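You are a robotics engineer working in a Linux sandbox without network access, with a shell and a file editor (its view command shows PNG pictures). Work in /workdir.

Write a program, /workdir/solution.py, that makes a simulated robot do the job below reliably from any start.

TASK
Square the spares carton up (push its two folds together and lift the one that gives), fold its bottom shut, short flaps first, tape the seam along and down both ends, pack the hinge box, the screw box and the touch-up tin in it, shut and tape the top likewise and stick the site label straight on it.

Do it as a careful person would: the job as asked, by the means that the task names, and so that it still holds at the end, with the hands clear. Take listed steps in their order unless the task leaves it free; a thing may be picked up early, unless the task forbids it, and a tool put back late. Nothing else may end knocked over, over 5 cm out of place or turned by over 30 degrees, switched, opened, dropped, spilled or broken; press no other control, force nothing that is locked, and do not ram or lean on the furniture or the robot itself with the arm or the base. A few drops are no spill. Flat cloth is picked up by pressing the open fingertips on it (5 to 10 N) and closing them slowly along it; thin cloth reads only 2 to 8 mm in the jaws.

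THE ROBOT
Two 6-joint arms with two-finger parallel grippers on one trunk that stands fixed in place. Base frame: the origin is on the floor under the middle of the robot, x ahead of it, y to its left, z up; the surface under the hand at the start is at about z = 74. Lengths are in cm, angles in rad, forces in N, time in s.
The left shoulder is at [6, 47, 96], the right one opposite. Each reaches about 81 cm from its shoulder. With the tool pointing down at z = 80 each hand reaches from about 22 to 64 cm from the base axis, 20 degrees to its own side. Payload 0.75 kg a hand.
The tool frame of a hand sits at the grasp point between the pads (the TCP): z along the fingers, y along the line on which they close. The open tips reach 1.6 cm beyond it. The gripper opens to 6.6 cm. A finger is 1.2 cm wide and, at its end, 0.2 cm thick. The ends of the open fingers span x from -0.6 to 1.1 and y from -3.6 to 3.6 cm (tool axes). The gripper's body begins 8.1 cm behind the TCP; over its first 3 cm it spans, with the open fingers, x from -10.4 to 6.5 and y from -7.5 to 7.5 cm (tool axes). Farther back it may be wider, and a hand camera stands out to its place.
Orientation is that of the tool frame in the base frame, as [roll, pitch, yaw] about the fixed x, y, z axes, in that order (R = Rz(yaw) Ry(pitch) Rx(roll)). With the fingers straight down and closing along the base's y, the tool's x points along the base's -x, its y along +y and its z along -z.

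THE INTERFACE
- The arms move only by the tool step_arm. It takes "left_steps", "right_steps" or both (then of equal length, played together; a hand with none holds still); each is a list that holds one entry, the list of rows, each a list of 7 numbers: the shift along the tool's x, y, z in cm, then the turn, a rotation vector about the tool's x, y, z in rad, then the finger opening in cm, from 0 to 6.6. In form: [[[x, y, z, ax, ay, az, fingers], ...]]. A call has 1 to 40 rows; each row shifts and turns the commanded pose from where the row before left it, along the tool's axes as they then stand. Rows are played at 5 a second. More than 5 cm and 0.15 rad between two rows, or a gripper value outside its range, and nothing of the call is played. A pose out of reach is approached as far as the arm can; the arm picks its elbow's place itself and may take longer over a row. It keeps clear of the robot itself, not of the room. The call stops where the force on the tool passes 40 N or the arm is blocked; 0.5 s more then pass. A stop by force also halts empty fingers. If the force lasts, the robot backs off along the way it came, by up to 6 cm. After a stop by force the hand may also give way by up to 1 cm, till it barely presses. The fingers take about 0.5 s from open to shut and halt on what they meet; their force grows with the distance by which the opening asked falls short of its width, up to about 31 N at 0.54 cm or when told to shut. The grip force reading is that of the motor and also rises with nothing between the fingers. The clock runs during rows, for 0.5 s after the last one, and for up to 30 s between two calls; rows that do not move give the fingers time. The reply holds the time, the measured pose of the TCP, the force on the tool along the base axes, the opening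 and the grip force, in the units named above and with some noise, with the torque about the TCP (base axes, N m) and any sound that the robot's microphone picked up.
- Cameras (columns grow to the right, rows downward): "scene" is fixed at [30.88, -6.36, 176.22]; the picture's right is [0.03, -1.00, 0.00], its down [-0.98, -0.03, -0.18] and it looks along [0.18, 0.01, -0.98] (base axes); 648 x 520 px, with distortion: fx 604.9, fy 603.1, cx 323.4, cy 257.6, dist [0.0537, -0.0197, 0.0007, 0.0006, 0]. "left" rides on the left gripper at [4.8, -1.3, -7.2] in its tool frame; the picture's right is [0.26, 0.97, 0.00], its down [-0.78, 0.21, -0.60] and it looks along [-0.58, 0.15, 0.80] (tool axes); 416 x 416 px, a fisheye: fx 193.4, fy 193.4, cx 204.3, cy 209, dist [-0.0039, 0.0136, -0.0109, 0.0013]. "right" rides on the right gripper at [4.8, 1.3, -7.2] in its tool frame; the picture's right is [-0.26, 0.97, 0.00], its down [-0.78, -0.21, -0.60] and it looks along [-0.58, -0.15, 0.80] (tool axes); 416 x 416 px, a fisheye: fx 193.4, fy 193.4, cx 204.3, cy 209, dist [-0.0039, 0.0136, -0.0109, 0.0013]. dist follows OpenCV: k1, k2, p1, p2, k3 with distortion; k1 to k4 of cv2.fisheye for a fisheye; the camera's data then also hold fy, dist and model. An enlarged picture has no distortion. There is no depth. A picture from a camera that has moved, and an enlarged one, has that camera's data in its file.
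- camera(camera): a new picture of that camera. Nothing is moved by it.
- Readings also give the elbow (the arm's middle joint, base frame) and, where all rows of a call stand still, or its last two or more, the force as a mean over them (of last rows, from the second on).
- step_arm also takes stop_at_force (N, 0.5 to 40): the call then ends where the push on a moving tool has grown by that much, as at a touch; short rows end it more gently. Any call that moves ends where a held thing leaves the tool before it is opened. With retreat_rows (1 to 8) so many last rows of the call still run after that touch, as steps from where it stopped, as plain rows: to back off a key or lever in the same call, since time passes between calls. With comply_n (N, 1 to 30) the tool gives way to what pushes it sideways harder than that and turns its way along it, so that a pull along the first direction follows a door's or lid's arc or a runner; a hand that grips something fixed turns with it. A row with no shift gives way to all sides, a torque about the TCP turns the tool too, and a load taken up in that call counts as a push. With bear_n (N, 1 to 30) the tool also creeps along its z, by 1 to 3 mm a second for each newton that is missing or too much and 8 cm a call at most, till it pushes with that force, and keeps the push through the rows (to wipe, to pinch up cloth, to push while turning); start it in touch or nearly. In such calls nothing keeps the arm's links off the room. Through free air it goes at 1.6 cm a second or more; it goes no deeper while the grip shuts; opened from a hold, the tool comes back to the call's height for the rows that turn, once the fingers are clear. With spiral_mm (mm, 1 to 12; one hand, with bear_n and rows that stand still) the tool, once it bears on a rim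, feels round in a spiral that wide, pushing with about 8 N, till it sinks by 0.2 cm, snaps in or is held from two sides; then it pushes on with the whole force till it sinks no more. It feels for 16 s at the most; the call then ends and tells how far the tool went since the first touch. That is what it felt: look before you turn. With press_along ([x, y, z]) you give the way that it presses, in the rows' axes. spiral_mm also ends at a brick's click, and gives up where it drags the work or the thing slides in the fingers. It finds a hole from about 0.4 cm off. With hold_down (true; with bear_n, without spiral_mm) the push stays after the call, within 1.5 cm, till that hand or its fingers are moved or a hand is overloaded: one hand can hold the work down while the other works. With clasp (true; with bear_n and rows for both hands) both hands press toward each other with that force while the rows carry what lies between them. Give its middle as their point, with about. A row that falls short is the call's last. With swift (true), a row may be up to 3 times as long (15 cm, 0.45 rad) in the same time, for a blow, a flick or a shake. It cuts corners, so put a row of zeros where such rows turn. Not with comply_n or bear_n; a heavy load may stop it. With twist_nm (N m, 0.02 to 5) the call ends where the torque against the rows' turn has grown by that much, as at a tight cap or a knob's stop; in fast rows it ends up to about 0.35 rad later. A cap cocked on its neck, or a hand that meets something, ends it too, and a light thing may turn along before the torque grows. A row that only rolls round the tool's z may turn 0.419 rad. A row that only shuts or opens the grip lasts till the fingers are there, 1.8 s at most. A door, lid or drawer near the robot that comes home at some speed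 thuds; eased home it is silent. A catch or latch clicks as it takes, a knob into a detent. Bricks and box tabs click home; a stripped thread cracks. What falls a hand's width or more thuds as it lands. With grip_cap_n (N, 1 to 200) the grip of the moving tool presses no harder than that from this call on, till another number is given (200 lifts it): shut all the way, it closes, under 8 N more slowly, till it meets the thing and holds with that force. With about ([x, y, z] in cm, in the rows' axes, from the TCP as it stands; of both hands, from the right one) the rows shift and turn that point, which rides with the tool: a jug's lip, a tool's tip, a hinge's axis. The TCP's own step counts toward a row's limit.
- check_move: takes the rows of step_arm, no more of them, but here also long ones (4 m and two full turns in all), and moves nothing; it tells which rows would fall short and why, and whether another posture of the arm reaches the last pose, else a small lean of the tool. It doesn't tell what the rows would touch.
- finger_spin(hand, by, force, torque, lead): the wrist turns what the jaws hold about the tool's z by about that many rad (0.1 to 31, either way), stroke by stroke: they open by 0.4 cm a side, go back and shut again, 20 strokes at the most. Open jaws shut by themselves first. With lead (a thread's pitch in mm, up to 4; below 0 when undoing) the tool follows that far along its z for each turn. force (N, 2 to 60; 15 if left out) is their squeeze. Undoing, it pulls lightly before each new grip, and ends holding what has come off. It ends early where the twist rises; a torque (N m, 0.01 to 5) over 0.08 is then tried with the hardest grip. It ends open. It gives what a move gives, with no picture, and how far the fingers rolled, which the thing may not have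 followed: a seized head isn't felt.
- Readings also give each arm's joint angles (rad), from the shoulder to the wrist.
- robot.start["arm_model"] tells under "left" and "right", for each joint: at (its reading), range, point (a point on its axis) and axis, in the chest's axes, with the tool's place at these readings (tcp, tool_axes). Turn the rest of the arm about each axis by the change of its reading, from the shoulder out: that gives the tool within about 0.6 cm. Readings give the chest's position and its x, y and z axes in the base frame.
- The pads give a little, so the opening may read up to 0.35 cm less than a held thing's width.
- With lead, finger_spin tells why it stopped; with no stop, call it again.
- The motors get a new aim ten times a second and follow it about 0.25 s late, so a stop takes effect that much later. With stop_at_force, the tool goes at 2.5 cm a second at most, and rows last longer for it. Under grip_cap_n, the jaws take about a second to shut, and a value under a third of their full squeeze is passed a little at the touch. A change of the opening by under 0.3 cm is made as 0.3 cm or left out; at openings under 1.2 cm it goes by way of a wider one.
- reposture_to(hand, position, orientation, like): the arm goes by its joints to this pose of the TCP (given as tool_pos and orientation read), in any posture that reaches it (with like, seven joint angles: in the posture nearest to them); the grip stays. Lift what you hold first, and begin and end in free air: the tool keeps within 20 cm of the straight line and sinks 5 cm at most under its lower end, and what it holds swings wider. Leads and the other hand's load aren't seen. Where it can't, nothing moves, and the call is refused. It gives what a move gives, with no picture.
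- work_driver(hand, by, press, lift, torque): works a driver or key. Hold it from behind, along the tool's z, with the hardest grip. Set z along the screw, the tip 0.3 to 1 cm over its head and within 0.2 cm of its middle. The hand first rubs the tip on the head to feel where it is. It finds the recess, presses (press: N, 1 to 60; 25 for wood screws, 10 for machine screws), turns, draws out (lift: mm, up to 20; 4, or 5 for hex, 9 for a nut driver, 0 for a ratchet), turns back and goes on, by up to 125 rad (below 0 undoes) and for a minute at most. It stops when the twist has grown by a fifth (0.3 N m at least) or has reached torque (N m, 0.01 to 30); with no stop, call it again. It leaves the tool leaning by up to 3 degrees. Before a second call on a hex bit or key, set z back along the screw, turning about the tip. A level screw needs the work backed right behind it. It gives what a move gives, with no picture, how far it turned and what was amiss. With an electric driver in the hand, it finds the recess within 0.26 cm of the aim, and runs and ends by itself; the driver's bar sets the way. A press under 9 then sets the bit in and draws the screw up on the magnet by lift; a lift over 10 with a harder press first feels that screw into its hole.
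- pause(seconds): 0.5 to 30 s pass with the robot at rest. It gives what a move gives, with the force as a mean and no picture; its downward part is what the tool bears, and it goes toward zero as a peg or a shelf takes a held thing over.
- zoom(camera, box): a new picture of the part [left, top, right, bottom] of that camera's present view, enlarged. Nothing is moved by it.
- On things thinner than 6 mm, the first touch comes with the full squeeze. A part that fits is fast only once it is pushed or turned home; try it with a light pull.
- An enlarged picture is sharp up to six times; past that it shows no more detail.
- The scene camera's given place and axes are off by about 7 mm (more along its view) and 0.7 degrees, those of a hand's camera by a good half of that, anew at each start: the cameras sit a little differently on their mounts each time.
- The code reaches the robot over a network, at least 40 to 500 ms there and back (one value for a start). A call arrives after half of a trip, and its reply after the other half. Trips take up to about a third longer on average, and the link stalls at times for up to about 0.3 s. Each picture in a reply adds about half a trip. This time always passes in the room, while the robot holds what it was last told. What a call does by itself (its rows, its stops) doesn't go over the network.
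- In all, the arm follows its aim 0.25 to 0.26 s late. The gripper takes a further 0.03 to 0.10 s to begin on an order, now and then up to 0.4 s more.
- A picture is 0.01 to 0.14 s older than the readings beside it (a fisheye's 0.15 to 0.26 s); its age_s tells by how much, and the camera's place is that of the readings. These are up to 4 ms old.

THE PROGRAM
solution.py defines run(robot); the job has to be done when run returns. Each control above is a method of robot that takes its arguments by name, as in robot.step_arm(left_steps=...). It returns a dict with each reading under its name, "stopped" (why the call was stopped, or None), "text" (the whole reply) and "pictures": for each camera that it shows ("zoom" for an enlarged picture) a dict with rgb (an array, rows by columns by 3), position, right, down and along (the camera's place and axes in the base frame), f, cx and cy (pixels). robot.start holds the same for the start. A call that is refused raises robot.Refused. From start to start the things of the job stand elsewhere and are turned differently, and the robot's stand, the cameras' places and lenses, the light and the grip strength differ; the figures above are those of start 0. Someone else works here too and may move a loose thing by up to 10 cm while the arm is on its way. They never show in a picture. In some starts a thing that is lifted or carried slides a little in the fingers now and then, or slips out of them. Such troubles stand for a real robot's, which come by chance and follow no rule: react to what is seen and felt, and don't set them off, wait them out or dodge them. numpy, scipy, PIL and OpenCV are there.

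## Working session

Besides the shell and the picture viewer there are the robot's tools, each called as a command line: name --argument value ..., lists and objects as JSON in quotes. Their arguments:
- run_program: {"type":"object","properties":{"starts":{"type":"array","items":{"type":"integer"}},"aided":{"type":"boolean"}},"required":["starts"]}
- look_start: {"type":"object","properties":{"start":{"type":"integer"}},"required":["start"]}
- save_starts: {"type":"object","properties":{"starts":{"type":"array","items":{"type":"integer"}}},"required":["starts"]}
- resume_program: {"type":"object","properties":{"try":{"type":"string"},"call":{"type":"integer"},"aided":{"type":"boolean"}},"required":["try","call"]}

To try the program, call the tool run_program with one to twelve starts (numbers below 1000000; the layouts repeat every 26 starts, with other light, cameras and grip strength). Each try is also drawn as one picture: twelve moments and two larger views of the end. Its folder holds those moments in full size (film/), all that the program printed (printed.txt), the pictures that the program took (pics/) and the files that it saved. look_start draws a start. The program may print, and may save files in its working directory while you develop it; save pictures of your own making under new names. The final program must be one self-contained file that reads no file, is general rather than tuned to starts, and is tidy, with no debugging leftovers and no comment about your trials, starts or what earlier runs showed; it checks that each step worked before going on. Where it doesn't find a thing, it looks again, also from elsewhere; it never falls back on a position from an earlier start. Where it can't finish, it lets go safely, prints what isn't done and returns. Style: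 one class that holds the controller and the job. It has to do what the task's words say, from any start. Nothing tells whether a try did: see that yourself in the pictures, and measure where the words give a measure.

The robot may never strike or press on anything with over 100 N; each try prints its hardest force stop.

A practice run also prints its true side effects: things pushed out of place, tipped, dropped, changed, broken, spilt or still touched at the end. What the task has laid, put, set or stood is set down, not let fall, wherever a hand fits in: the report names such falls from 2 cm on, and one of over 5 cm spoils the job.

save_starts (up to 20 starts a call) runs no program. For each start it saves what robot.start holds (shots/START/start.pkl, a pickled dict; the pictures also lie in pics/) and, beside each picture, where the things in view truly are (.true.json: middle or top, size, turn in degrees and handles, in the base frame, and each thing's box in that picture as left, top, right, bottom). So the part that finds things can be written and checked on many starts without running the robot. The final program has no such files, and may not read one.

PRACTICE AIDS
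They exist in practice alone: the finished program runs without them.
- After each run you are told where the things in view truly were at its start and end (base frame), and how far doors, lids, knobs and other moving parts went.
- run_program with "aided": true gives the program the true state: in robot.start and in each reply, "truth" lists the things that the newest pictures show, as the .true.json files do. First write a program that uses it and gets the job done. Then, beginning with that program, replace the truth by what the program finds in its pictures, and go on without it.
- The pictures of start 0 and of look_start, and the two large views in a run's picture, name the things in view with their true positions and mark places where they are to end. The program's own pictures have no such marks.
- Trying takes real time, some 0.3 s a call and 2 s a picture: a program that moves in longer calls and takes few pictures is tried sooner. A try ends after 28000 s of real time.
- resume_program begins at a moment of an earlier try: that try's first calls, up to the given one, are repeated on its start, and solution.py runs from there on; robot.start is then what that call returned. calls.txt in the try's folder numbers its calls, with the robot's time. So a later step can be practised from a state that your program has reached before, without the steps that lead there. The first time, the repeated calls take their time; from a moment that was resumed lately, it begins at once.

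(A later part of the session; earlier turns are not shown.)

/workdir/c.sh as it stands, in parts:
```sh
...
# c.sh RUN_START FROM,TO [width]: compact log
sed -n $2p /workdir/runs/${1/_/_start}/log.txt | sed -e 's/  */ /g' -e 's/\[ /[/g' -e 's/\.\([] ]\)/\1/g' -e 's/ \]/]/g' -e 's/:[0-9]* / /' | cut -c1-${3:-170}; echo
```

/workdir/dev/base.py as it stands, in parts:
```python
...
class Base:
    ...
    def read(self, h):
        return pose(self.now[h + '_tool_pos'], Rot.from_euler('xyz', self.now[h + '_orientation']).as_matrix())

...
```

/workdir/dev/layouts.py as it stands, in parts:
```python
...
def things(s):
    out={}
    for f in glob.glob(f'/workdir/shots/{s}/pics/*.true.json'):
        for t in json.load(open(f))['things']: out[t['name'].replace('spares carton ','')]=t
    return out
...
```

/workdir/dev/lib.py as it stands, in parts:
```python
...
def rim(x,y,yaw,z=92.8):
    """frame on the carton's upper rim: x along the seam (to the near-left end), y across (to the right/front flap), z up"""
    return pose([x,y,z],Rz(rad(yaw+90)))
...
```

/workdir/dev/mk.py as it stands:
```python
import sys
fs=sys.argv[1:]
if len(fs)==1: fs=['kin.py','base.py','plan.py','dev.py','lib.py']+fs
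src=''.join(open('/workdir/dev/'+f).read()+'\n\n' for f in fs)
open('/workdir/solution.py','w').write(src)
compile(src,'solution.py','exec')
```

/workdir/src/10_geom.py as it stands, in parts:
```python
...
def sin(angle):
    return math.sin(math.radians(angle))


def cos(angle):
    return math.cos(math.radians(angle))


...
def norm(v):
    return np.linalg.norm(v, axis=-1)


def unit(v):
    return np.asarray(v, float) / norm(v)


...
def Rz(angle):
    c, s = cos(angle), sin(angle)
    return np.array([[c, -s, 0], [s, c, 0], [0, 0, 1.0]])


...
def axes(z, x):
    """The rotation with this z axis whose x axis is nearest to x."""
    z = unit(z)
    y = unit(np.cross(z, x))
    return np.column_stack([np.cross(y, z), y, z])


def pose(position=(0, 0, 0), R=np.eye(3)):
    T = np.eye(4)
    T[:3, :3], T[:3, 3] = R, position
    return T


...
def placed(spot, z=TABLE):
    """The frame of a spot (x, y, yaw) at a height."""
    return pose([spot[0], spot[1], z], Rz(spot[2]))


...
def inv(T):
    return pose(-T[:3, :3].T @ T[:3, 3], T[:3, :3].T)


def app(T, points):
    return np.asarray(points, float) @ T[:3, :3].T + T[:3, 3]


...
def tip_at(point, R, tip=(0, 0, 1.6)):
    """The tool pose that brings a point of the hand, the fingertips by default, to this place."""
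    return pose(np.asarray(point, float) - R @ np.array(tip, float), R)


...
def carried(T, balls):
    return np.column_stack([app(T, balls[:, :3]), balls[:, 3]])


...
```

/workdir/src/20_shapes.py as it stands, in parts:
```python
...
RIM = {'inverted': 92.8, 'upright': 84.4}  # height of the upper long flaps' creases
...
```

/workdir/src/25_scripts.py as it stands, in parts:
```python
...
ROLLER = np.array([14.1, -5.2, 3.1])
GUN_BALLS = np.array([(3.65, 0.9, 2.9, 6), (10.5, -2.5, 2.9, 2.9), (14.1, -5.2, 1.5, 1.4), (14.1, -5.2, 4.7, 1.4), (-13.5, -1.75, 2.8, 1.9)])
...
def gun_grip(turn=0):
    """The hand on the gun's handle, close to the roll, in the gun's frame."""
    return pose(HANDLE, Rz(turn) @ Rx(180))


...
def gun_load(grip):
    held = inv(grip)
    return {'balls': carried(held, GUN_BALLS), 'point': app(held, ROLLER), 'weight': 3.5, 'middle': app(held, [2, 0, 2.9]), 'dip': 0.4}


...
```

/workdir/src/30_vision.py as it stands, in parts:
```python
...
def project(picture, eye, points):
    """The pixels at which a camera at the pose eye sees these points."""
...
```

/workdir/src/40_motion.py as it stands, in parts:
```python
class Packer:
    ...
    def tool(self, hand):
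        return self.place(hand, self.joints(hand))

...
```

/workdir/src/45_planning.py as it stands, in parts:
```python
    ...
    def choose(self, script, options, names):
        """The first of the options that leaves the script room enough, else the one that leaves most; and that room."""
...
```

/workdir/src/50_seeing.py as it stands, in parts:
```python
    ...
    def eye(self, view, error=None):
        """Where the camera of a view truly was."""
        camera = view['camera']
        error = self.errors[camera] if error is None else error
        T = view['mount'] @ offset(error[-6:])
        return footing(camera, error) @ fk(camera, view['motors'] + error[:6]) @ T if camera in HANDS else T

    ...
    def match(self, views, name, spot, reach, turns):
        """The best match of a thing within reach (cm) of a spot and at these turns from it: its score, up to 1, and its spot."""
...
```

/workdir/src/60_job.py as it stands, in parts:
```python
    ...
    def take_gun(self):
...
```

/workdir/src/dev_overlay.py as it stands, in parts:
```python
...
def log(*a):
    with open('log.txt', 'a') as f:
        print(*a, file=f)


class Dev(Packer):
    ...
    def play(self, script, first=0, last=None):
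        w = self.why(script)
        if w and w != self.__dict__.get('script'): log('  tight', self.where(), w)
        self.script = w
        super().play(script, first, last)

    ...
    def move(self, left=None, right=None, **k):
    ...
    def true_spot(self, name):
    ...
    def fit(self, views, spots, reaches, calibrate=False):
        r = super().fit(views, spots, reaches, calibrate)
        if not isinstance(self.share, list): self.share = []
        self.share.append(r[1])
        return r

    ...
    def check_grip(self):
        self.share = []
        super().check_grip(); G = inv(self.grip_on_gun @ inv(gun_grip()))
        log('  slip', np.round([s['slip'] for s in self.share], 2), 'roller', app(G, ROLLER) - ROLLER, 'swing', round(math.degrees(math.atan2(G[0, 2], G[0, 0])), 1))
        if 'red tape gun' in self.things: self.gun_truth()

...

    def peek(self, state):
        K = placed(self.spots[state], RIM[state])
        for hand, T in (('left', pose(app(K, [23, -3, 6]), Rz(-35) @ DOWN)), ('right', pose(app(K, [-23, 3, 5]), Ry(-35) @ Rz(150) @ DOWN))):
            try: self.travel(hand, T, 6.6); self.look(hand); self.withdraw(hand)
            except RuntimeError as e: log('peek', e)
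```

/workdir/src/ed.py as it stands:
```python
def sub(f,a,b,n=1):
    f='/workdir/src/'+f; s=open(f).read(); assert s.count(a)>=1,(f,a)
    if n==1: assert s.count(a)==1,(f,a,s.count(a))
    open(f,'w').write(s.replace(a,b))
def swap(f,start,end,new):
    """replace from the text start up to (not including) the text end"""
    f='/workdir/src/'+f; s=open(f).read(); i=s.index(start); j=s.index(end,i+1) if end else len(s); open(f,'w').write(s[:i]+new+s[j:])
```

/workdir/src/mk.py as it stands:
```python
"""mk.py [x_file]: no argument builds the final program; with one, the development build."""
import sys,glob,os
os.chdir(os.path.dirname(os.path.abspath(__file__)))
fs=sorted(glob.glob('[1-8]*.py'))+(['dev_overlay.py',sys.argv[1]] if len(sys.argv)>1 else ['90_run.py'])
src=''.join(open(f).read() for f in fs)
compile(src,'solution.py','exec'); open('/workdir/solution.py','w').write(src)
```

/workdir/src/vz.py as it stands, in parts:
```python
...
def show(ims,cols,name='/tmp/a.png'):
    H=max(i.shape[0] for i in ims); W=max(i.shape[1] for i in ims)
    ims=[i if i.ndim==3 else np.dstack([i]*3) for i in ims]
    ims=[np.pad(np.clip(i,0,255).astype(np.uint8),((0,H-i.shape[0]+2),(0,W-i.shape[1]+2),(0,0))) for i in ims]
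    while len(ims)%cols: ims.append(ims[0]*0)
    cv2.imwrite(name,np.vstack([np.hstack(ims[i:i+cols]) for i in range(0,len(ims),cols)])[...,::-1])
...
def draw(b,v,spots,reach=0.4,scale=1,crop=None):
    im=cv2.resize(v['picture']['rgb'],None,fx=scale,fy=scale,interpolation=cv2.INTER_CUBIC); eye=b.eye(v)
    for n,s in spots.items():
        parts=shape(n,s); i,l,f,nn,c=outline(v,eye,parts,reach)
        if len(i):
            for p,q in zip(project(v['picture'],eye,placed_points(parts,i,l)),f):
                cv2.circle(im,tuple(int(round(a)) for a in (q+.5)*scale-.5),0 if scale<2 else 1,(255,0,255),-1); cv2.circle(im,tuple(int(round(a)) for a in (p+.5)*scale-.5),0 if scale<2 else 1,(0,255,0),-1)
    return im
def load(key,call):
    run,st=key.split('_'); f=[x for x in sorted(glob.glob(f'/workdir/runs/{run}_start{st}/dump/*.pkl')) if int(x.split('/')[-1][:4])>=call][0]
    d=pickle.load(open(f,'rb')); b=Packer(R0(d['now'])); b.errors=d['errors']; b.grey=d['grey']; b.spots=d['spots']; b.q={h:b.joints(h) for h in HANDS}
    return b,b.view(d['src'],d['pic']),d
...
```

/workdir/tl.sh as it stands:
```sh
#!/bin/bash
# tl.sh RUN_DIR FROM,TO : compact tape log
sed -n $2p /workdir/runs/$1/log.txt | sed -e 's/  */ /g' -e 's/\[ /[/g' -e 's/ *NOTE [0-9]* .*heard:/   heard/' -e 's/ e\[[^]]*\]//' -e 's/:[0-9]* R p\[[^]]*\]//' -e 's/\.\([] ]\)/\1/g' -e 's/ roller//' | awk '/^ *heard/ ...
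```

```bash
cd /workdir; cat > tp.py <<'EOF'
import sys,re,glob
# tp.py RUN_START [attempt numbers] : one line per tape attempt
for key in sys.argv[1].split(','):
    L=open(f'/workdir/runs/{key.replace("_","_start")}/log.txt').read().split('\n'); out=[]; heard=''; cur=None; n=int(sys.argv[2]) if len(sys.argv)>2 else 99; info=''
    for i,l in enumerate(L):
        if 'heard:' in l: heard=''.join({'rip':'*','snap':'S'}.get(w,'?') for w in re.findall(r'\w+',l.split('heard:')[1]))
        m=re.match(r'\[(\d+)\] (tape|coax).* F\[(.*?)\] w([\d.]+) roller \[(.*?)\] aim \[(.*?)\]',l)
        if 'slip [' in l: info=l.split('roller')[1]
        if m:
            F,p,a=([float(x) for x in m[k].split()] for k in (3,5,6))
            if abs(a[0]+14.4)<.1 and a[2]<-3 and m[2]=='tape': cur=[f'{key} line {i+1} call {m[1]} {re.sub(" +"," ",info)}:']; out.append(cur); heard=''; continue
            if cur is not None and abs(a[1])<8: cur.append(f"{'c' if m[2]=='coax' else '| '}{p[0]:g},{p[1]:g},{p[2]:g}{'w'+m[4][2:] if float(m[4])>2.22 else ''}{heard}")
        if l.startswith('['): heard=''
    for c in out: print(' '.join(c[:n+1]))
EOF
python3 tp.py 093_34,093_42,093_48,093_53,093_55,093_63,093_70 12; grep -h "seam\|find inverted" runs/093_start{34,53,63}/log.txt | grep -B1 -A1 "seam right" | cut -c1-200 | sed -e 's/  */ /g'
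```

```text
093_34 line 188 call 207  [ 0.21 0. -0.68] swing 1.3: | -12.9,-0.2,-4.5w23* | -12.2,-0.4,-2.2w33* | -12.1,-0.7,-0.5w33 c-12.1,-1,-0.3w33 c-12.2,-0.9,-0.4w33 c-12.3,0,-0.3w33 c-12.2,-2.1,-0.2w33 c-12.2,-0.9,-0.3w33 c-12.2,1.3,-0.2w36* | -12.4,1.7,2.4* | -13,2.5,-0.2 | -12.2,2.8,-0.7*
093_34 line 256 call 269  [-0.04 0. -2.05] swing 6.2: | -9.3,-1.2,-3.6 c-8.2,-1.4,-3.6 c-8.1,-1.5,-3.7 c-8.3,-0.4,-3.5 c-7.9,-2.7,-3.8 c-7,-1.7,-3.5 c-7.8,0.7,-3.6 c-7,-3.8,-3.6 | -15.6,0.5,-6
093_34 line 290 call 306  [ 0.22 0. -0.49] swing 1.7: | -9.2,-1.1,-3.6 c-8.5,-1.6,-3.6 c-8,-1.6,-3.5 c-8.2,-0.6,-3.5 c-7.9,-2.9,-3.6 c-7,-1.8,-3.3 c-7.6,0.6,-3.3 c-7.2,-4.1,-3.3
093_42 line 330 call 368  [ 0.33 0. -0. ] swing 0.7: | -12.8,-0.3,-4.4w3* | -12.3,-0.6,-2w34 c-12,-0.9,-1.5w37 c-12,-1,-1.6w4 c-12.1,-0.1,-1.2w4 c-12.1,-2.1,-1.6w4 c-12.1,-1,-1.6w4 c-12.3,1.3,-1.6w37 c-12,-3.2,-1.7w43 | -15.5,0.3,-6.1
093_42 line 367 call 405  [ 0.42 0. -0.35] swing 2.1: | -12.4,-0.4,-4.2w34* | -12.2,-0.8,-1.9w34* | -12.2,-1,-0.2w34 c-12.1,-1.2,0.2w37 c-12,-1.3,0.3w37 c-12,-0.3,0.3w4 c-12.1,-2.6,0.1w4 c-12,-1.4,0.4w4 c-12,0.7,0.2w4 c-12,-3.6,0.2w43 | -15.4,0.2,-6
093_42 line 406 call 443  [ 0.37 0. -0.38] swing 1.9: | -12.5,-0.4,-4.4w34* | -12.3,-0.7,-2.1w34* | -12.3,-0.9,-0.4w34 c-12.2,-1.3,0.2w37 c-12,-1.3,0.1w4 c-12.2,-0.2,0.1w37 c-12.1,-2.3,-0w4 c-12.2,-1.3,0.1w4 c-12.2,0.9,-0w37* | -11.2,1.5,2.3 | -11.4,1.1,2.2* | -9.7,1.6,2.2*
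093_48 line 202 call 222  [ 0.7 0. -0.71] swing 3.6: | -13.1,-0.1,-4.3* | -13.1,-0,-2.3* | -13,0,-0.7* | -11.2,0,2.1 | -11.4,0.1,1.3* | -9.7,0.3,1.3 c-9.3,0.4,1.3* | -7.6,0.4,1.3 c-7.3,0.5,1.3*** | -5.5,0.4,1.2* | -3.5,0.4,1.2* | -1.4,0.5,1.2*
093_48 line 423 call 432  [0.29 0. 0.24] swing -0.1: | -13.2,-0.2,-3.7* | -13,-0.2,-2.4* | -12.9,-0.2,-0.7w23* | -11.1,-0.1,2.3 | -11.2,-0.1,1.4* | -9.6,0.2,1.4* | -7.5,0.1,1.3* | -5.5,-0.1,1.4* | -3.4,0.1,1.3* | -1.4,0.1,1.3* | 0.4,0.1,1.3* | 2.7,0.2,1.2*
093_53 line 179 call 193  [ 0.55 0. -1.45] swing 5.4: | -12.7,-0.1,-4.4w26* | -12.3,0,-2.2w29* | -12.2,0.2,-0.5w3 c-12.2,0.2,-0.2w32 c-12.3,0.2,-0.2w32 c-12.3,1.5,-0.3w33 c-12.1,-0.9,-0.4w38 c-12.1,0.4,-0.3w32 c-12.6,2.6,-0.5w24* | -11.6,2.7,1.8 | -12.2,3.3,-0.4 c-12.2,3.4,-0.8
093_53 line 227 call 239  [ 0.29 0. -0.32] swing 1.4: | -12.8,-0.2,-4.3w26* | -12.4,-0.3,-2.2w29* | -12.4,-0.6,-0.7w29 c-11.6,-0.8,0w39* | -11.2,-0.7,2.1 | -11.4,-0.9,1.8 c-11,-0.9,1.8 c-11,-0.9,1.7 c-11,0.3,1.7* | -9.8,0.6,1.7* | -7.7,0.6,1.7* | -5.6,0.6,1.7*
093_53 line 449 call 450  [ 0.37 0. -0.22] swing 1.0: | -12.7,-0.3,-3.5w26* | -12.3,-0.5,-1.9w29* | -12.1,-0.7,-0.2w3* | -11.1,-0.3,2.2 | -11.4,-0.5,1.5 c-11,-0.6,1.4 c-10.9,-0.5,1.4 c-10.9,0.7,1.4* | -9.6,1,1.4* | -7.4,0.9,1.4* | -5.4,0.9,1.4* | -3.4,0.8,1.4*
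093_55 line 237 call 263  [ 0.51 0. -0.52] swing 2.8: | -12.5,-0.3,-4.1w3* | -12.3,-0.6,-1.9w3* | -12.3,-0.7,-0.2w3* | -11.1,-0.6,2.3 | -11.3,-0.5,1.4 c-10.9,-0.5,1.4 c-10.9,-0.5,1.3* | -9.4,-0.2,1.3* | -7.4,-0.2,1.3* | -5.2,-0.1,1.3* | -3.2,-0,1.3* | -1.1,-0.2,1.3*
093_55 line 454 call 465  [ 0.62 0. -1.11] swing 4.4: | -12.4,-0.4,-3.3w3* | -11.9,-0.1,-1.8w34* | -11.7,0.2,-0.2w38 c-11.6,-0,-0.1w38* | -11,0.2,2.2 | -11.2,0.1,1.7 c-11.1,0.1,1.7 c-11.2,-0,1.6 c-11.1,1.2,1.6* | -9.6,1.4,1.6* | -7.2,1.6,1.6* | -5.3,1.6,1.5*
093_63 line 202 call 213  [ 0.49 0. -0.16] swing -0.7: | -12,-0.2,-4.3w32* | -11.9,-0.3,-2.1w34 c-11.5,-0.7,-1.5w39 c-11.5,-0.7,-1.5w41 c-11.6,0.3,-1.6w41 c-11.5,-2,-1.5w44 c-11.5,-0.9,-1.5w44 c-11.5,1.3,-1.5w44 c-11.5,-3.1,-1.5w46 | -15.5,0.4,-6
093_63 line 239 call 251  [0.53 0. 0.36] swing -1.8: | -12.2,-0.2,-4.3w32* | -12.1,-0.8,-1.6w31 c-11.7,-1,-1.2w37 c-11.9,-1.1,-1.2w37 c-11.9,0.1,-1.3w37 c-11.8,-2.3,-1.2w39* | -11.8,-2.2,-0w39 c-11.8,-2.6,0.2w39 c-11.8,-2.7,0.3w41 c-11.9,-1.4,0.4w41 c-11.7,-3.5,0.3w44 c-11.8,-2.6,0.3w44
093_63 line 287 call 299  [ 0.87 0. -0.4 ] swing 1.5: | -11.9,-0.2,-4.3w34* | -11.6,-0.6,-2.2w37 c-11.5,-0.8,-1.5w39 c-11.4,-0.8,-1.6w42 c-11.4,0.1,-1.7w44 c-11.4,-2,-1.7w44 c-11.5,-0.8,-1.6w39 c-11.7,1.5,-1.8w37 c-11.6,-3.1,-1.9w39S
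093_70 line 231 call 253  [ 0.15 0. -0.25] swing 2.3: | -12.4,-0.5,-4.1w34* | -12.3,-0.7,-1.8w34 c-12,-1.1,-1.2w38 c-12,-1.2,-1.3w42 c-12,-0.1,-1.4w42 c-12,-2.4,-1.4w45 c-12,-1.3,-1.4w42 c-12.3,1.1,-1.5w34 c-12.2,-3.4,-1.4w38 | -0.2,5.1,30.5 | -15.6,0.5,-6.1 | -15.6,-0.5,-5
093_70 line 270 call 291  [-0.37 0. -5.73] swing 13.2: | -12.1,-0.6,-4w38* | -11.7,-0.3,-1.5w38 c-11.6,0.2,-0.9w42 c-11.7,0.2,-0.9w42 c-11.6,1.3,-1w42 c-11.4,-1.1,-1w48 c-11.7,0.2,-0.8w45 c-11.7,2.4,-0.9w45S c-11.5,-2.2,-1.1w48 | 2,7.2,33.3 | -15.4,0.2,-5.9
093_70 line 311 call 334  [ 0.08 0. -0.88] swing 3.4: | -12.4,-0.3,-4.2w34 c-12.1,-0.9,-4.6w38 c-12.1,-0.8,-4.6w38 c-12.1,0.1,-4.5w42 c-12.2,-2.1,-4.6w42 c-12.2,-1,-4.6w42 c-12.2,1.3,-4.6w42 c-12.1,-3.1,-4.6w45
 find inverted share [0.81] [ 42.5 -8.2 148.8 90.1 90. 90. 90. 90. ] true [ 42.6 -8.1 149. 88.2 90. 90. 90.3 90.3]
 seam right [ 4.4 -0.18 -0.25]
 seam scene [ 1.16 -0.12 0.5 ]
--
 find inverted share [0.95] [ 41.7 -5.9 143.2 88.8 90. 90. 90. 90. ] true [ 41.2 -5.9 143. 88.3 90. 90. 90.3 90.3]
 seam right [ 5.73 -0.18 -0.25]
 seam scene [ 2.3 -0.12 -0.5 ]
--
 find inverted share [0.92] [ 40.2 -8.2 173.7 89.3 90. 90. 90. 90. ] true [ 39.5 -8.4 174. 88.5 90. 90. 90.2 90.3]
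 seam right [ 3.19 -0.18 0. ]
 seam scene [ 1.77 -0.06 0. ]
--
 find inverted share [0.92] [ 38.9 -2.5 148.6 89.4 90. 90. 90. 90. ] true [ 38.3 -2.4 148. 88.9 90. 90. 90.3 90.3]
 seam right [ 3.33 -0.18 0. ]
 seam scene [ 4.17 -0.18 0. ]
```

```bash
cd /workdir; for s in 34 42 48 53 55 63 70; do echo "== $s grip $(grep -o 'right_grasp_force: [0-9.]*' runs/093_start$s/calls.txt | sort -k2 -n | tail -1)"; awk '/slip \[/{sub(/.*roller/,""); printf "%d%s", NR, $0} /gun in hand/{sub(/.*pivot/,""); printf " (true%s); ", $0} /TROUBLE the tape/{printf "FAIL\n"}' runs/093_start$s/log.txt | sed -e 's/  */ /g' -e 's/\[ /[/g' -e 's/ 0\. / /g' -e 's/swing //g'; echo; done; head -c 600 runs/093_start34/calls.txt
```

```text
== 34 grip 
182 [0.14 -0.94] 3.5 (true -0.0); 186 [0.21 -0.68] 1.3 (true 2.3); FAIL
232 [0.06 -5.11] 15.6 (true -4.1); 250 [-0.09 -2.28] 6.5 (true -0.1); 254 [-0.04 -2.05] 6.2 (true -0.6); FAIL
270 [0.08 -1.59] 3.6 (true 1.7); 284 [0.24 -0.29] 1.1 (true 0.4); 288 [0.22 -0.49] 1.7 (true -1.0); FAIL

== 42 grip 
324 [0.23 -0.31] 1.2 (true -0.8); 328 [0.33 -0. ] 0.7 (true -0.5); FAIL
346 [1.29 -2.27] 7.9 (true -0.8); 361 [0.29 -0.58] 2.4 (true -0.2); 365 [0.42 -0.35] 2.1 (true -0.4); FAIL
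385 [1.31 -2.76] 9.6 (true -0.5); 400 [0.11 -0.92] 2.7 (true -1.5); 404 [0.37 -0.38] 1.9 (true 0.1); 464 [-0.61 -5.74] 20.2 (true -20.8); 
== 48 grip 
196 [0.42 -1.31] 5.1 (true -1.2); 200 [0.7 -0.71] 3.6 (true 0.2); 255 [0.53 -0.31] 1.8 (true -0.5); 417 [0.12 -0.32] 1.1 (true -1.1); 421 [0.29 0.24] -0.1 (true 0.6); 470 [-0.35 -4.26] 13.0 (true -12.1); 
== 53 grip 
173 [0.26 -1.79] 6.3 (true -1.4); 177 [0.55 -1.45] 5.4 (true -0.2); FAIL
206 [1.98 -4.82] 15.4 (true -2.1); 221 [-0.02 -0.63] 2.2 (true -1.4); 225 [0.29 -0.32] 1.4 (true -0.3); 282 [0.12 -3.72] 10.8 (true -10.8); 443 [0.12 0.18] 0.3 (true -0.0); 447 [0.37 -0.22] 1.0 (true -0.6); 499 [-0.74 -5.43] 17.0 (true -16.3); 
== 55 grip 
231 [0.44 -0.7 ] 3.1 (true 0.1); 235 [0.51 -0.52] 2.8 (true 0.6); 287 [-0.33 -3.46] 11.6 (true -10.9); 448 [0.67 -0.82] 3.2 (true 1.2); 452 [0.62 -1.11] 4.4 (true -0.4); 511 [0.15 -4.89] 15.3 (true -10.5); 
== 63 grip 
195 [-0.09 -1.78] 4.2 (true -2.1); 199 [0.49 -0.16] -0.7 (true 2.8); FAIL
218 [1.63 0.9 ] -5.5 (true 10.7); 233 [0.05 -1.16] 2.7 (true -1.5); 237 [0.53 0.36] -1.8 (true 3.2); FAIL
261 [-1.86 2.05] -8.2 (true 12.3); 280 [0.19 -2.12] 7.2 (true -2.8); 284 [0.87 -0.4 ] 1.5 (true 3.0); FAIL

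== 70 grip 
225 [0.22 -1.76] 6.4 (true 0.1); 229 [0.15 -0.25] 2.3 (true -1.7); FAIL
247 [2.15 -2.29] 9.2 (true -0.0); 262 [0.15 -3.62] 5.3 (true -0.5); 266 [-0.37 -5.73] 13.2 (true -1.7); FAIL
287 [-1.37 -2.83] 4.5 (true 0.0); 305 [0.13 -0.65] 2.2 (true 0.1); 309 [0.08 -0.88] 3.4 (true -1.1); FAIL

1 2.0 s step_arm
2 5.5 s step_arm
3 5.6 s camera
4 11.7 s step_arm
5 11.8 s camera
6 15.1 s step_arm
7 15.2 s camera
8 19.1 s step_arm
9 19.2 s camera
10 23.8 s step_arm
11 23.9 s camera
12 26.2 s step_arm
13 26.3 s camera
14 30.2 s step_arm
15 30.4 s camera
16 35.1 s step_arm
17 35.2 s camera
18 38.9 s step_arm
19 39.0 s camera
20 47.8 s step_arm
21 50.3 s step_arm
22 50.4 s camera
23 59.0 s step_arm
24 59.1 s camera
25 60.8 s step_arm
26 60.9 s camera
27 63.4 s step_arm
28 66.7 s step_arm
29 66.8 s camera
30 70.0 s step_arm
31 70.1 s camera
32 73.1 s step_arm
33 73.2 s camera
34 79.1 s step_
```

```bash
cd /workdir; for s in runs/088* runs/090* runs/092*; do awk '/slip \[/{sub(/.*roller/,""); printf "%d%s", NR, $0} /gun in hand/{sub(/.*pivot/,""); printf " (true%s); ", $0} /TROUBLE the tape/{printf "FAIL "}' $s/log.txt | sed -e 's/  */ /g' -e 's/\[ /[/g' -e 's/ 0\. / /g' -e 's/swing //g' | grep . ; done; cd src; cat > /tmp/t.py <<'EOF'
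exec(open('/workdir/src/vz.py').read())
def grip_views(key,call):
    b,v0,d=load(key,call); b.load['right']=gun_load(gun_grip()); assert d['src']=='right'
    _,_,d1=load(key,d['calls']+1); views=[b.view('right',d['pic']),b.view('scene',d1['pic'])]
    T = gun_grip() @ inv(b.tool('right'))
    views[0]['arms'], views[1]['arms'] = np.zeros((0, 4)), carried(T, views[1]['arms'][:-len(GUN_BALLS) - 8])
    for view in views: view.update(mount=T @ b.eye(view), camera='known')
    return b,views,d1
if __name__=='__main__':
  ims=[]
  for key,call in (('093_53',190),('093_70',288),('093_48',219)):
    b,views,d=grip_views(key,call)
    res=[b.fit(views, {'slip': (0, 0, swing)}, (1.2, 0.7, 0.4, 0.2, 0.15)) for swing in (-14, -6, 1, 8, 16, 28)]
    print(key,d['calls'],[(r[0]['slip'].round(1).tolist(),round(r[1]['slip'],2)) for r in res])
    s=max(res,key=lambda r:r[1]['slip'])[0]
    ims.append(draw(b,views[0],s,.3,2)[100:832,60:780][::1]); 
  show([cv2.resize(i,None,fx=.7,fy=.7,interpolation=cv2.INTER_AREA) for i in ims],3)
EOF
cp /tmp/t.py gv.py; python3 /tmp/t.py
```

```text
142 [0.25 -0.32] 1.6 (true -0.9); 
185 [0.27 -0.77] 2.3 (true -0.0); 237 [0.27 -1.52] 3.8 (true -2.0); 
185 [0.23 -2.73] 9.0 (true -0.8); 193 [0.4 -2.08] 7.5 (true 0.7); 202 [0.23 -2.78] 9.1 (true -1.2); 218 [0.07 -3.26] 9.9 (true -1.1); 226 [0.11 -3.18] 9.8 (true -0.9); 242 [0.25 -2.64] 8.9 (true -0.6); 252 [0.34 -2.63] 8.8 (true -1.0); 281 [0.24 -3. ] 9.9 (true -0.7); 289 [0.25 -3.05] 10.0 (true -1.0); 305 [0.33 -2.3 ] 7.9 (true -0.0); 313 [0.45 -1.89] 6.4 (true 1.2); 329 [0.22 -2.71] 8.5 (true -1.3); 337 [0.22 -2.83] 8.8 (true -1.0); 353 [0.08 -3.17] 9.7 (true -1.0); 363 [0.12 -3.08] 9.5 (true -0.5); 392 [0.24 -2.21] 7.9 (true -0.6); 400 [0.34 -2.24] 8.0 (true -1.5); 416 [0.36 -3.55] 11.1 (true -1.0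); 424 [0.41 -3.53] 11.2 (true -1.1); 440 [0.19 -2.86] 9.1 (true -1.2); 448 [0.09 -3.48] 10.5 (true -2.3); 464 [0.21 -2.83] 9.1 (true -1.0); 474 [0.2 -2.83] 9.1 (true -0.8); 503 [0.01 -3.47] 10.5 (true -1.7); 511 [0.04 -3.57] 10.8 (true -2.2); 527 [0.28 -2.75] 9.1 (true 0.1); 535 [0.17 -3.24] 10.2 (true -0.9); 551 [0.14 -3.36] 10.6 (true -0.9); 559 [0.14 -3.35] 10.6 (true -1.0); 575 [0.08 -3.48] 10.5 (true -0.6); 586 [0.11 -3.33] 10.3 (true -1.1); 
226 [0.27 -0.32] 1.8 (true 0.2); 278 [0.23 -1.13] 3.9 (true -2.7); 
224 [-3.06 -12.4 ] 42.1 (true 6.0); FAIL 270 [-1.89 -11.62] 35.0 (true 9.0); 286 [-3.26 -12.54] 43.2 (true 4.9); 339 [-2.56 -11.9 ] 40.6 (true 2.9); 
196 [0.22 -0.17] 1.4 (true -0.3); 246 [0.38 -0.13] 1.2 (true 0.0); 404 [0.32 -0.7 ] 2.3 (true -0.8); 412 [0.32 -0.47] 1.9 (true 0.0); 428 [0.03 -0.66] 2.2 (true -0.7); 436 [0.24 -0.4 ] 1.6 (true 0.2); 452 [0.1 -0.45] 0.9 (true -0.2); 460 [0.2 -0.29] 0.7 (true -0.1); 476 [0.3 -0.35] 1.3 (true -0.1); 486 [0.19 -0.34] 1.4 (true -0.2); 515 [0.32 -0.27] 1.6 (true -0.8); 523 [0.33 -0.65] 2.4 (true -1.2); 539 [0.13 -0.83] 3.1 (true -1.0); 547 [0.2 -0.81] 3.1 (true -0.7); 563 [0.22 0.1 ] 0.6 (true -0.7); 571 [0.12 -0.38] 1.6 (true -1.3); 587 [0.21 -0.39] 1.7 (true -0.6); 597 [0.29 -0.13] 1.1 (true -0.3); 626 [0.46 -0.37] 1.7 (true -0.4); 634 [0.43 -0.61] 2.3 (true -1.3); 650 [0.21 -0.88] 2.9 (true -0.2); 658 [0.23 -0.76] 2.7 (true -0.3); 674 [0.15 -0.64] 1.2 (true -0.4); 682 [0.2 -0.48] 1.0 (true -0.4); 698 [0.06 -0.49] 1.5 (true -0.6); 708 [0.19 -0.52] 1.6 (true -0.7); 737 [0.19 -0.29] 1.6 (true -0.7); 745 [0.16 -0.2 ] 1.4 (true -0.8); 761 [0.04 -0.58] 1.6 (true -0.7); 769 [0.18 -0.52] 1.5 (true -0.4); 785 [0.24 -0.3 ] 1.2 (true -0.7); 793 [0.07 -0.34] 1.3 (true -0.9); 809 [0.19 -0.45] 1.6 (true -0.3); 820 [0.26 -0.26]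 1.2 (true -0.1); 
182 [-2.97 -11.44] 39.9 (true -0.9); 191 [-3. -11.42] 40.3 (true -1.3); 207 [0.67 -6.35] 22.4 (true 25.4); 216 [0.63 -6.61] 23.0 (true 24.4); 238 [0.37 -6.81] 23.5 (true 22.9); 249 [0.59 -6.3 ] 22.4 (true 24.4); 281 [-0.62 -9.18] 28.7 (true 18.8); 290 [-0.5 -9.11] 28.6 (true 19.0); 306 [-2.78 -11.62] 40.0 (true -0.6); FAIL 323 [-1.3 -9.18] 31.5 (true -1.6); 
194 [-0.04 -1.88] 4.4 (true -2.6); 198 [-0.43 -1.73] 3.5 (true -1.0); FAIL 216 [1.2 1.38] -5.8 (true 14.2); 234 [0.22 -2.76] 8.2 (true -2.2); 238 [0.45 -2.08] 6.5 (true -0.3); FAIL 256 [-0.5 0.07] 2.6 (true 13.2); 274 [0.19 -2.81] 8.5 (true -1.7); 278 [0.31 -2.33] 7.3 (true -0.3); FAIL 
197 [0.22 0.12] 0.3 (true 0.2); 201 [0.18 0.03] 0.2 (true -0.3); 250 [0.32 -0.39] 1.1 (true -0.8); 448 [0.25 0.22] 0.1 (true 0.4); 452 [0.17 -0.15] 0.9 (true -0.6); 501 [0.45 -0.12] 0.1 (true 1.9); 
093_53 192 [([0.6, 0.2, 5.4], np.float64(0.76)), ([0.6, 0.2, 5.5], np.float64(0.73)), ([0.5, 0.2, 5.5], np.float64(0.73)), ([0.5, 0.2, 5.6], np.float64(0.73)), ([0.5, 0.2, 5.6], np.float64(0.76)), ([0.5, -0.6, 10.8], np.float64(0.62))]
093_70 289 [([0.1, -1.2, 5.1], np.float64(0.61)), ([-0.1, -1.7, 13.2], np.float64(0.79)), ([-0.1, -1.7, 13.2], np.float64(0.77)), ([-0.1, -1.7, 13.3], np.float64(0.79)), ([-0.1, -1.7, 13.3], np.float64(0.77)), ([-0.1, -1.7, 13.3], np.float64(0.77))]
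093_48 221 [([0.7, 0.4, 3.5], np.float64(0.55)), ([0.7, 0.4, 3.6], np.float64(0.56)), ([0.7, 0.4, 3.7], np.float64(0.56)), ([0.7, 0.3, 4.0], np.float64(0.56)), ([0.7, 0.4, 3.8], np.float64(0.56)), ([0.8, -0.4, 17.5], np.float64(0.49))]
```

View /tmp/a.png

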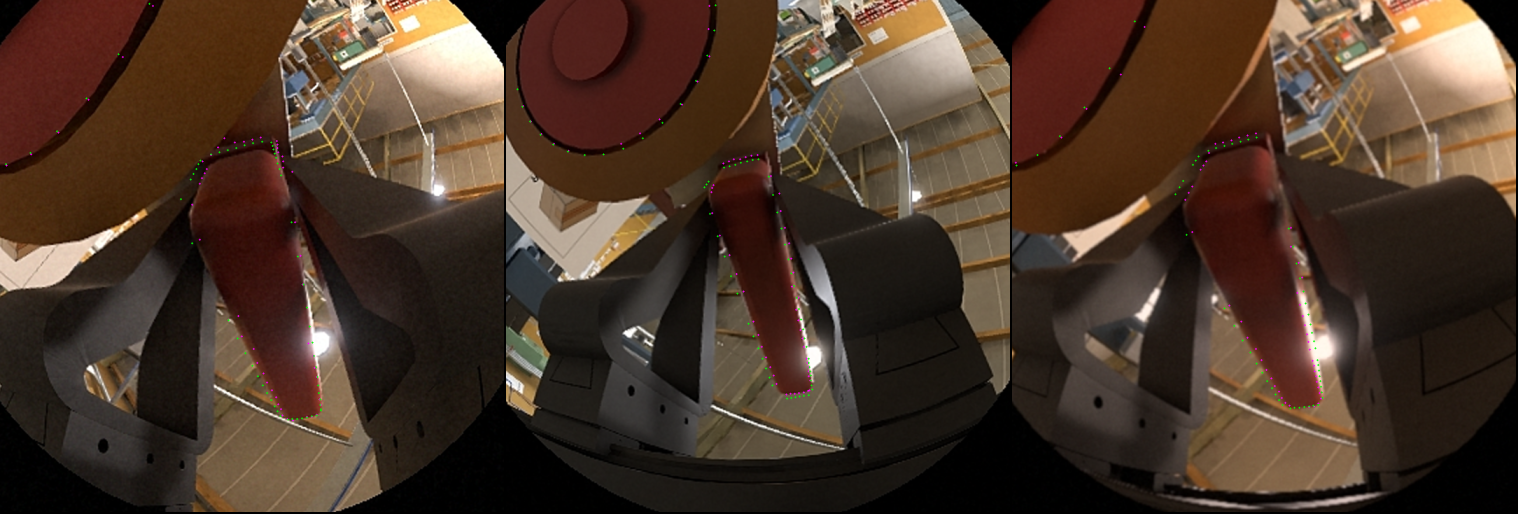

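```bash
cd /workdir/src; cat > /tmp/t.py <<'EOF'
__name__='x'; exec(open('/workdir/src/gv.py').read())
ims=[]
for key,call in (('093_53',190),('093_70',250),('093_48',219),('093_63',210),('093_34',204),('093_42',365)):
    b,views,d=grip_views(key,call); v=views[1]
    c=project(v['picture'],b.eye(v),[5,-2,3]); r=v['picture']['f']/norm(b.eye(v)[:3,3])*17
    s=480/(2*r); M=np.array([[s,0,240-s*c[0]],[0,s,240-s*c[1]]])
    im=cv2.warpAffine(v['picture']['rgb'],M,(480,480),flags=cv2.INTER_CUBIC)
    for p in ([14.1,-5.2,.6],[14.1,-5.2,5.6],[3.65,6.3,.6],[3.65,6.3,5.4]):
        q=project(v['picture'],b.eye(v),p); cv2.circle(im,tuple(int(x) for x in M@[*q,1]),2,(0,255,0),-1)
    ims.append(im); print(key,np.round(d['pic']['position']),round(d['pic']['f']),d['pic']['rgb'].shape)
show(ims,3)
EOF
python3 /tmp/t.py
```

```text
093_53 [ 24.  19. 174.] 474 (520, 648, 3)
093_70 [ 29.  -5. 174.] 502 (520, 648, 3)
093_48 [ 19.  36. 207.] 694 (520, 648, 3)
093_63 [ 22. -69. 152.] 694 (520, 648, 3)
093_34 [ 25. -14. 179.] 580 (520, 648, 3)
093_42 [ 30.  -9. 179.] 458 (520, 648, 3)
```

View /tmp/a.png

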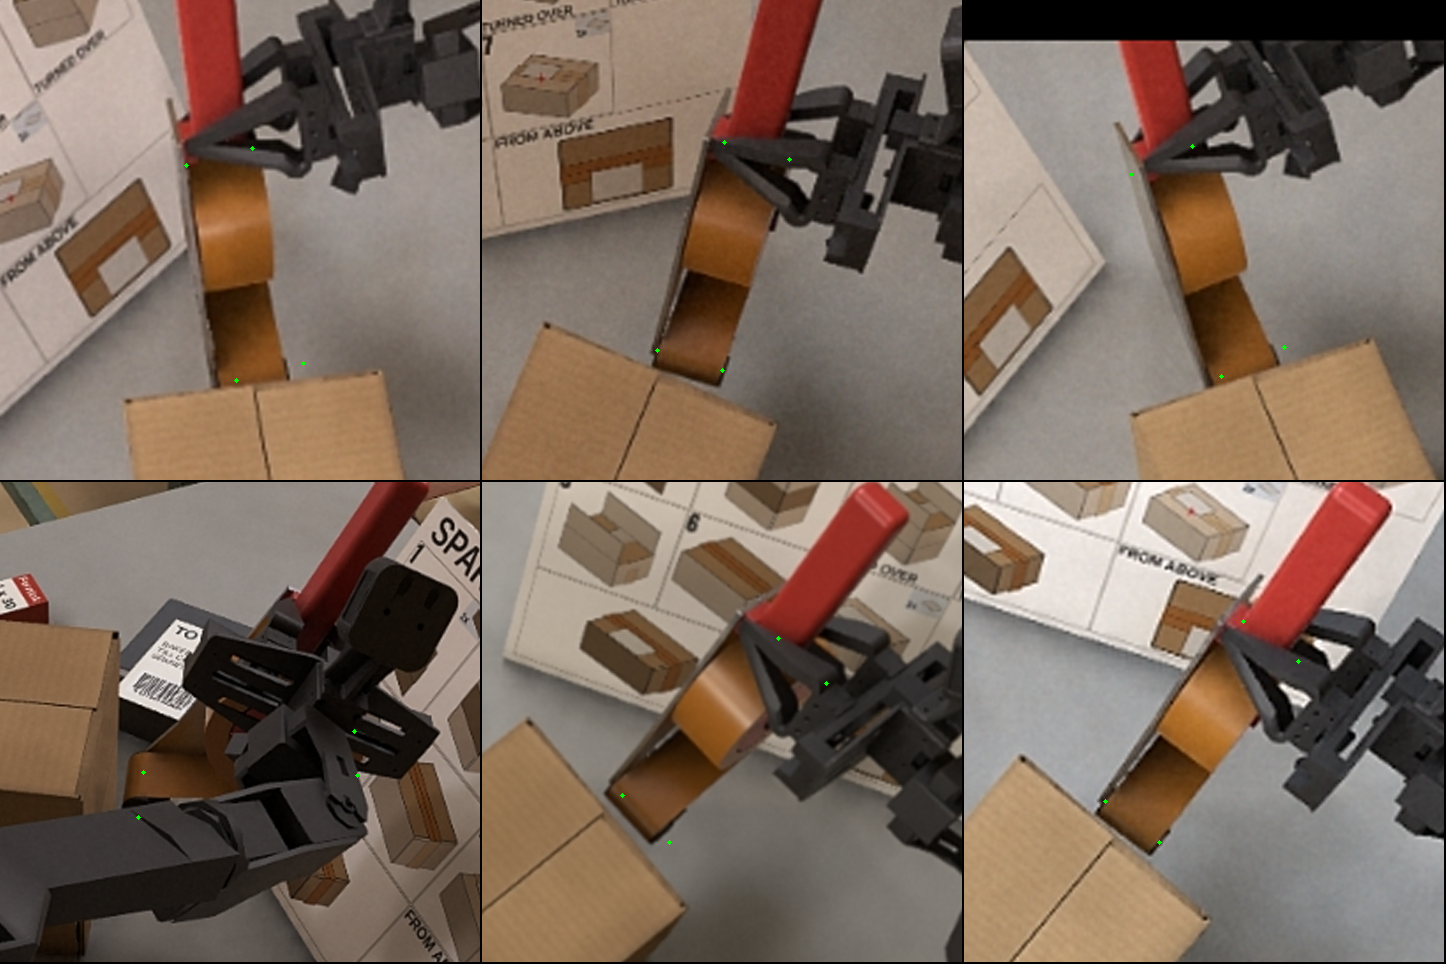

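```bash
cd /workdir/src; grep -n "^== 6t" ../runs/093_start{70,63,42,34}/log.txt; cat > /tmp/e.py <<'EOF'
from ed import *
sub('dev_overlay.py', "    def peek(self, state):", '''    def true_roller(self):
        self.call('camera', camera='scene'); g = self.things['red tape gun']; t = self.true_spot(self.state)
        c, h = np.array(g['centre']), np.array(g['handles'][0]); x = unit(c - h); z = (self.tool('right') @ inv(self.grip_on_gun))[:3, 2]
        R = axes(z - x * (z @ x), x) @ Rz(-math.degrees(math.atan2(1.7, 9.3))); G = inv(placed(t, RIM[self.state])) @ pose(c, R)
        log(f"     TRUE roller {app(G, ROLLER - [0, 0, 2.9]).round(1)} s{math.degrees(math.atan2(-G[2, 0], -G[0, 0])):.0f} carton {t[:4]} age {self.calls - g['call']}")

    def peek(self, state):''')
EOF
PYTHONPATH=. python3 /tmp/e.py; cat > x_tape.py <<'EOF'


def run(robot):
    import traceback
    b = Dev(robot, '/workdir/runs/093_start70/6t.pkl')
    try:
        styles = sorted(itertools.product(range(124, 103, -4), range(15, 31, 3), (0, 4, 8)), key=lambda style: np.dot(style, (-1, 1, 2)))
        b.take_gun()
        for last in (1, 2):
            b.check_grip()
            f = functools.partial(taping, b.state, b.spots[b.state], b.grip_on_gun)
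            style = b.choose(f, styles, ('plate', 'label', 'leaflet'))[0]; log(style)
            b.play(f(*style), 0, last)
        far, _, swing = style; rim = placed(b.spots[b.state], RIM[b.state])
        def roller(along, up, slope=far):
            return rim @ tip_at([along, 0, up], Rz(-swing) @ axes(Y, -X * cos(slope) - Z * sin(slope)), ROLLER) @ b.grip_on_gun
        def go(marks, F, down=0):
            b.move(right=[roller(*m) for m in marks], push={'right': [rim[:3, :3] @ [f, 0, -down * f] for f in F]}, speed=5); log('     F', F, down); b.true_roller()
        b.true_roller()
        for F in (0, 2, 4, 6):
            b.heard = []; go([(-13.6, -4.8)], [F])
            if 'rip' in b.heard: break
        go([(-13.6, -2.8)], [F])
        go([(-13.6, -2.0)], [F])
        go([(-13.6, -2.8)], [F])
        go([(-13.6, -2.8), (-14.2, -2.5), (-13.6, -2.5), (-13.6, -2.5)], [0, 0, 0, 7])
        go([(-13.6, -2.5), (-14.2, -1.5), (-13.9, -0.5), (-13.6, -0.5)], [0, 0, 0, 7])
        go([(-13.6, -0.5)], [7], 0.5)
        go([(-13.6, -0.5)], [10], 0.5)
        go([(-13.6, -0.5), (-14.2, -0.5)], [0, 0])
    except Exception as e:
        log('FAILED', repr(e), [(t.name, t.lineno) for t in traceback.extract_tb(e.__traceback__)][1:])
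EOF
python3 mk.py x_tape.py
```

```text
../runs/093_start70/log.txt:219:== 6t call 240 t 479
../runs/093_start63/log.txt:189:== 6t call 198 t 432
../runs/093_start42/log.txt:318:== 6t call 354 t 698
../runs/093_start34/log.txt:176:== 6t call 194 t 420
```

resume_program --try "093_start70" --call 240 --aided true

```text
start 70: the program ran to its end; ended at 530 s after 39 calls; force stops 1, the hardest at 42 N; side effects: site carton back bottom is still touched; site carton front bottom is still touched; site tape gun is still touched; picture: runs/094_start70/film.png
truly, at the start (base frame, cm): spares carton middle [41.3, -12.3, 74.2], turned -54.0 degrees; hinge box middle [45.1, 16.9, 75.8], turned -96.0 degrees; spares carton inside top [37.7, -14.9, 82.8], turned -54.0 degrees; screw box middle [34.3, 11.7, 75.9], turned -124.0 degrees; touch-up tin middle [33.2, 21.3, 76.0], turned -146.0 degrees; site label middle [58.2, 20.2, 81.5], turned -95.0 degrees; spares carton left bottom flap middle [31.9, -14.8, 74.9], turned to 0.0 degrees (shut 90.0, open 0.0); spares carton front bottom flap middle [33.7, -17.8, 74.2], turned to 0.0 degrees (shut 90.0, open 0.0); spares carton left wall middle [39.2, -9.5, 74.9], turned to 2.0 degrees (shut 90.0, open 0.0); spares carton left top flap middle [46.4, -4.1, 74.9], turned to 0.0 degrees (shut 90.0, open 0.0); spares carton front top flap middle [48.8, -6.7, 74.2], turned to 0.0 degrees (shut 90.0, open 0.0); spares carton back bottom flap middle [43.7, -31.5, 75.2], turned to 0.0 degrees (shut 90.0, open 0.0); spares carton back wall middle [51.3, -26.0, 75.2], turned to 178.0 degrees (shut 90.0, open 0.0); spares carton back top flap middle [58.9, -20.4, 75.2], turned to 0.0 degrees (shut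 90.0, open 0.0); label feeder middle [60.8, 20.0, 77.7], turned -95.0 degrees
truly, at the end (base frame, cm): spares carton middle [38.0, -20.3, 87.6], turned -28.0 degrees; hinge box middle [45.0, 31.8, 75.8], turned 1.0 degrees; spares carton inside top [42.1, -12.7, 92.1], turned -28.0 degrees; screw box middle [30.7, 33.7, 75.9], turned 1.0 degrees; touch-up tin middle [33.2, 21.3, 76.0], turned -146.0 degrees; site label middle [58.2, 20.2, 81.5], turned -95.0 degrees; spares carton left bottom flap middle [35.4, -9.2, 92.3], turned to 90.0 degrees (shut 90.0, open 0.0); red tape gun middle [66.1, -24.6, 100.7], turned 140.0 degrees; spares carton left wall middle [31.7, -7.0, 87.6], turned to 87.8 degrees (shut 90.0, open 0.0); spares carton front bottom flap middle [40.1, -16.5, 92.7], turned to 90.3 degrees (shut 90.0, open 0.0); spares carton back bottom flap middle [44.8, -9.1, 92.7], turned to 90.3 degrees (shut 90.0, open 0.0); spares carton back wall middle [46.8, -5.3, 87.6], turned to 92.2 degrees (shut 90.0, open 0.0); spares carton right bottom flap middle [49.4, -16.4, 92.3], turned to 90.0 degrees (shut 90.0, open 0.0); spares carton left top flap middle [31.7, -7.1, 78.6], turned to -0.0 degrees (shut 90.0, open 0.0); spares carton front top flap middle [38.0, -20.3, 78.3], turned to 0.5 degrees (shut 90.0, open 0.0); spares carton right wall middle [53.1, -18.6, 87.6], turned to 87.8 degrees (shut 90.0, open 0.0)
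truly, parts that move: spares carton left bottom flap turns from 90 (shut) to 0 (open) degrees: 0 at the start, -15.9 to 136.6 on the way, 90 at the end; spares carton front bottom flap turns from 90 (shut) to 0 (open) degrees: 0 at the start, -2.8 to 90.3 on the way, 90.3 at the end; spares carton left wall turns from 90 (shut) to 0 (open) degrees: 2 at the start, 2 to 135 on the way, 87.8 at the end; spares carton left top flap turns from 90 (shut) to 0 (open) degrees: 0 at the start, 0 to 0 on the way, -0 at the end; spares carton front top flap turns from 90 (shut) to 0 (open) degrees: 0 at the start, -1.6 to 1.1 on the way, 0.5 at the end; spares carton back bottom flap turns from 90 (shut) to 0 (open) degrees: 0 at the start, -1 to 90.3 on the way, 90.3 at the end; spares carton back wall turns from 90 (shut) to 0 (open) degrees: 178 at the start, 45 to 178 on the way, 92.2 at the end; spares carton back top flap turns from 90 (shut) to 0 (open) degrees: 0 at the start, 0 to 6.6 on the way, 4.1 at the end
```

```bash
cd /workdir; ./tl.sh 094_start70 6,80 | sed -e 's/carton.*age/age/' | awk '/^ F /{printf " %s",$0; next} /^ TRUE/{print $0; next} {printf "\n%s",$0}' | grep . | cut -c1-170
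```

```text
 slip [0.31 0.65 0.65 0.67 0.65 0.32] [0.29 0 -1.92] swing 6.7
 gun in hand (age 0): centre [0.3 0.3 -0.7] handle [0.2 0.4 -0.8] pivot -0.0
(120, 15, 0)
[248] R p[42.1 -35.7 121 ] F[7 1 -0] w2.2 [1.2 6.2 30.2] aim [1.4 6.3 31 ] s172
[250] R p[64.9 -24 102.3] F[-10 -1 -3] w2.2 [-15.5 0.3 -6.2] aim [-16 0 -5] s109
 slip [0.85 0.85 0.85 0.9 0.85 0.25] [0.54 0 0.17] swing 1.4
 gun in hand (age 0): centre [-0.3 -0.5 -1 ] handle [-0.3 -0.5 -1.1] pivot -0.6
(124, 15, 0)
[253] R p[66.3 -24.2 103.5] F[-8 -0 -3] w2.2 [-16.1 -0.1 -4.9] aim [-16 0 -5] s111
[254] R p[67 -24.8 101.7] F[-10 -0 -3] w2.2 [-14.4 0 -4.6] aim [-14.4 0 -4.7] s122
[256] go F[2 0 -2] w2.2 [-13.8 0 -4.9] aim [-13.6 0 -4.8] s124  F [0] 0
[258] go F[2 -2 -1] w2.2 [-13.6 0 -4.8] aim [-13.6 0 -4.8] s124  F [2] 0
[260] go F[4 -2 -2] w2.2 [-13.5 0 -4.8] aim [-13.6 0 -4.8] s124  F [4] 0
[262] go F[0 -3 -1] w2.27 [-12.9 -0.1 -4.7] aim [-13.6 0 -4.8] s126  F [6] 0
[264] go F[5 -1 -8] w2.27 [-12.6 -0.2 -2.8] aim [-13.6 0 -2.8] s125  F [6] 0
[266] go F[3 -1 -9] w2.27 [-12.6 -0.2 -2.1] aim [-13.6 0 -2 ] s125  F [6] 0
[268] go F[5 -2 -2] w2.27 [-12.6 -0.3 -2.5] aim [-13.6 0 -2.8] s125  F [6] 0
[270] go F[14 -0 -6] w2.31 [-12.7 -0.4 -2.5] aim [-13.6 0 -2.5] s125  F [0, 0, 0, 7] 0
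[272] go F[14 -1 -7] w2.31 [-12.7 -0.4 -0.7] aim [-13.6 0 -0.5] s125  F [0, 0, 0, 7] 0
[274] go F[13 -1 -6] w2.27 [-12.7 -0.4 -1.1] aim [-13.6 0 -0.5] s124  F [7] 0.5
[276] go F[13 -0 -5] w2.42 [-11.9 -0.7 -1.3] aim [-13.6 0 -0.5] s124  F [10] 0.5
[278] go F[-10 -0 -4] w2.24 [-14.4 0 -0.7] aim [-14.2 0 -0.5] s124  F [0, 0] 0
```

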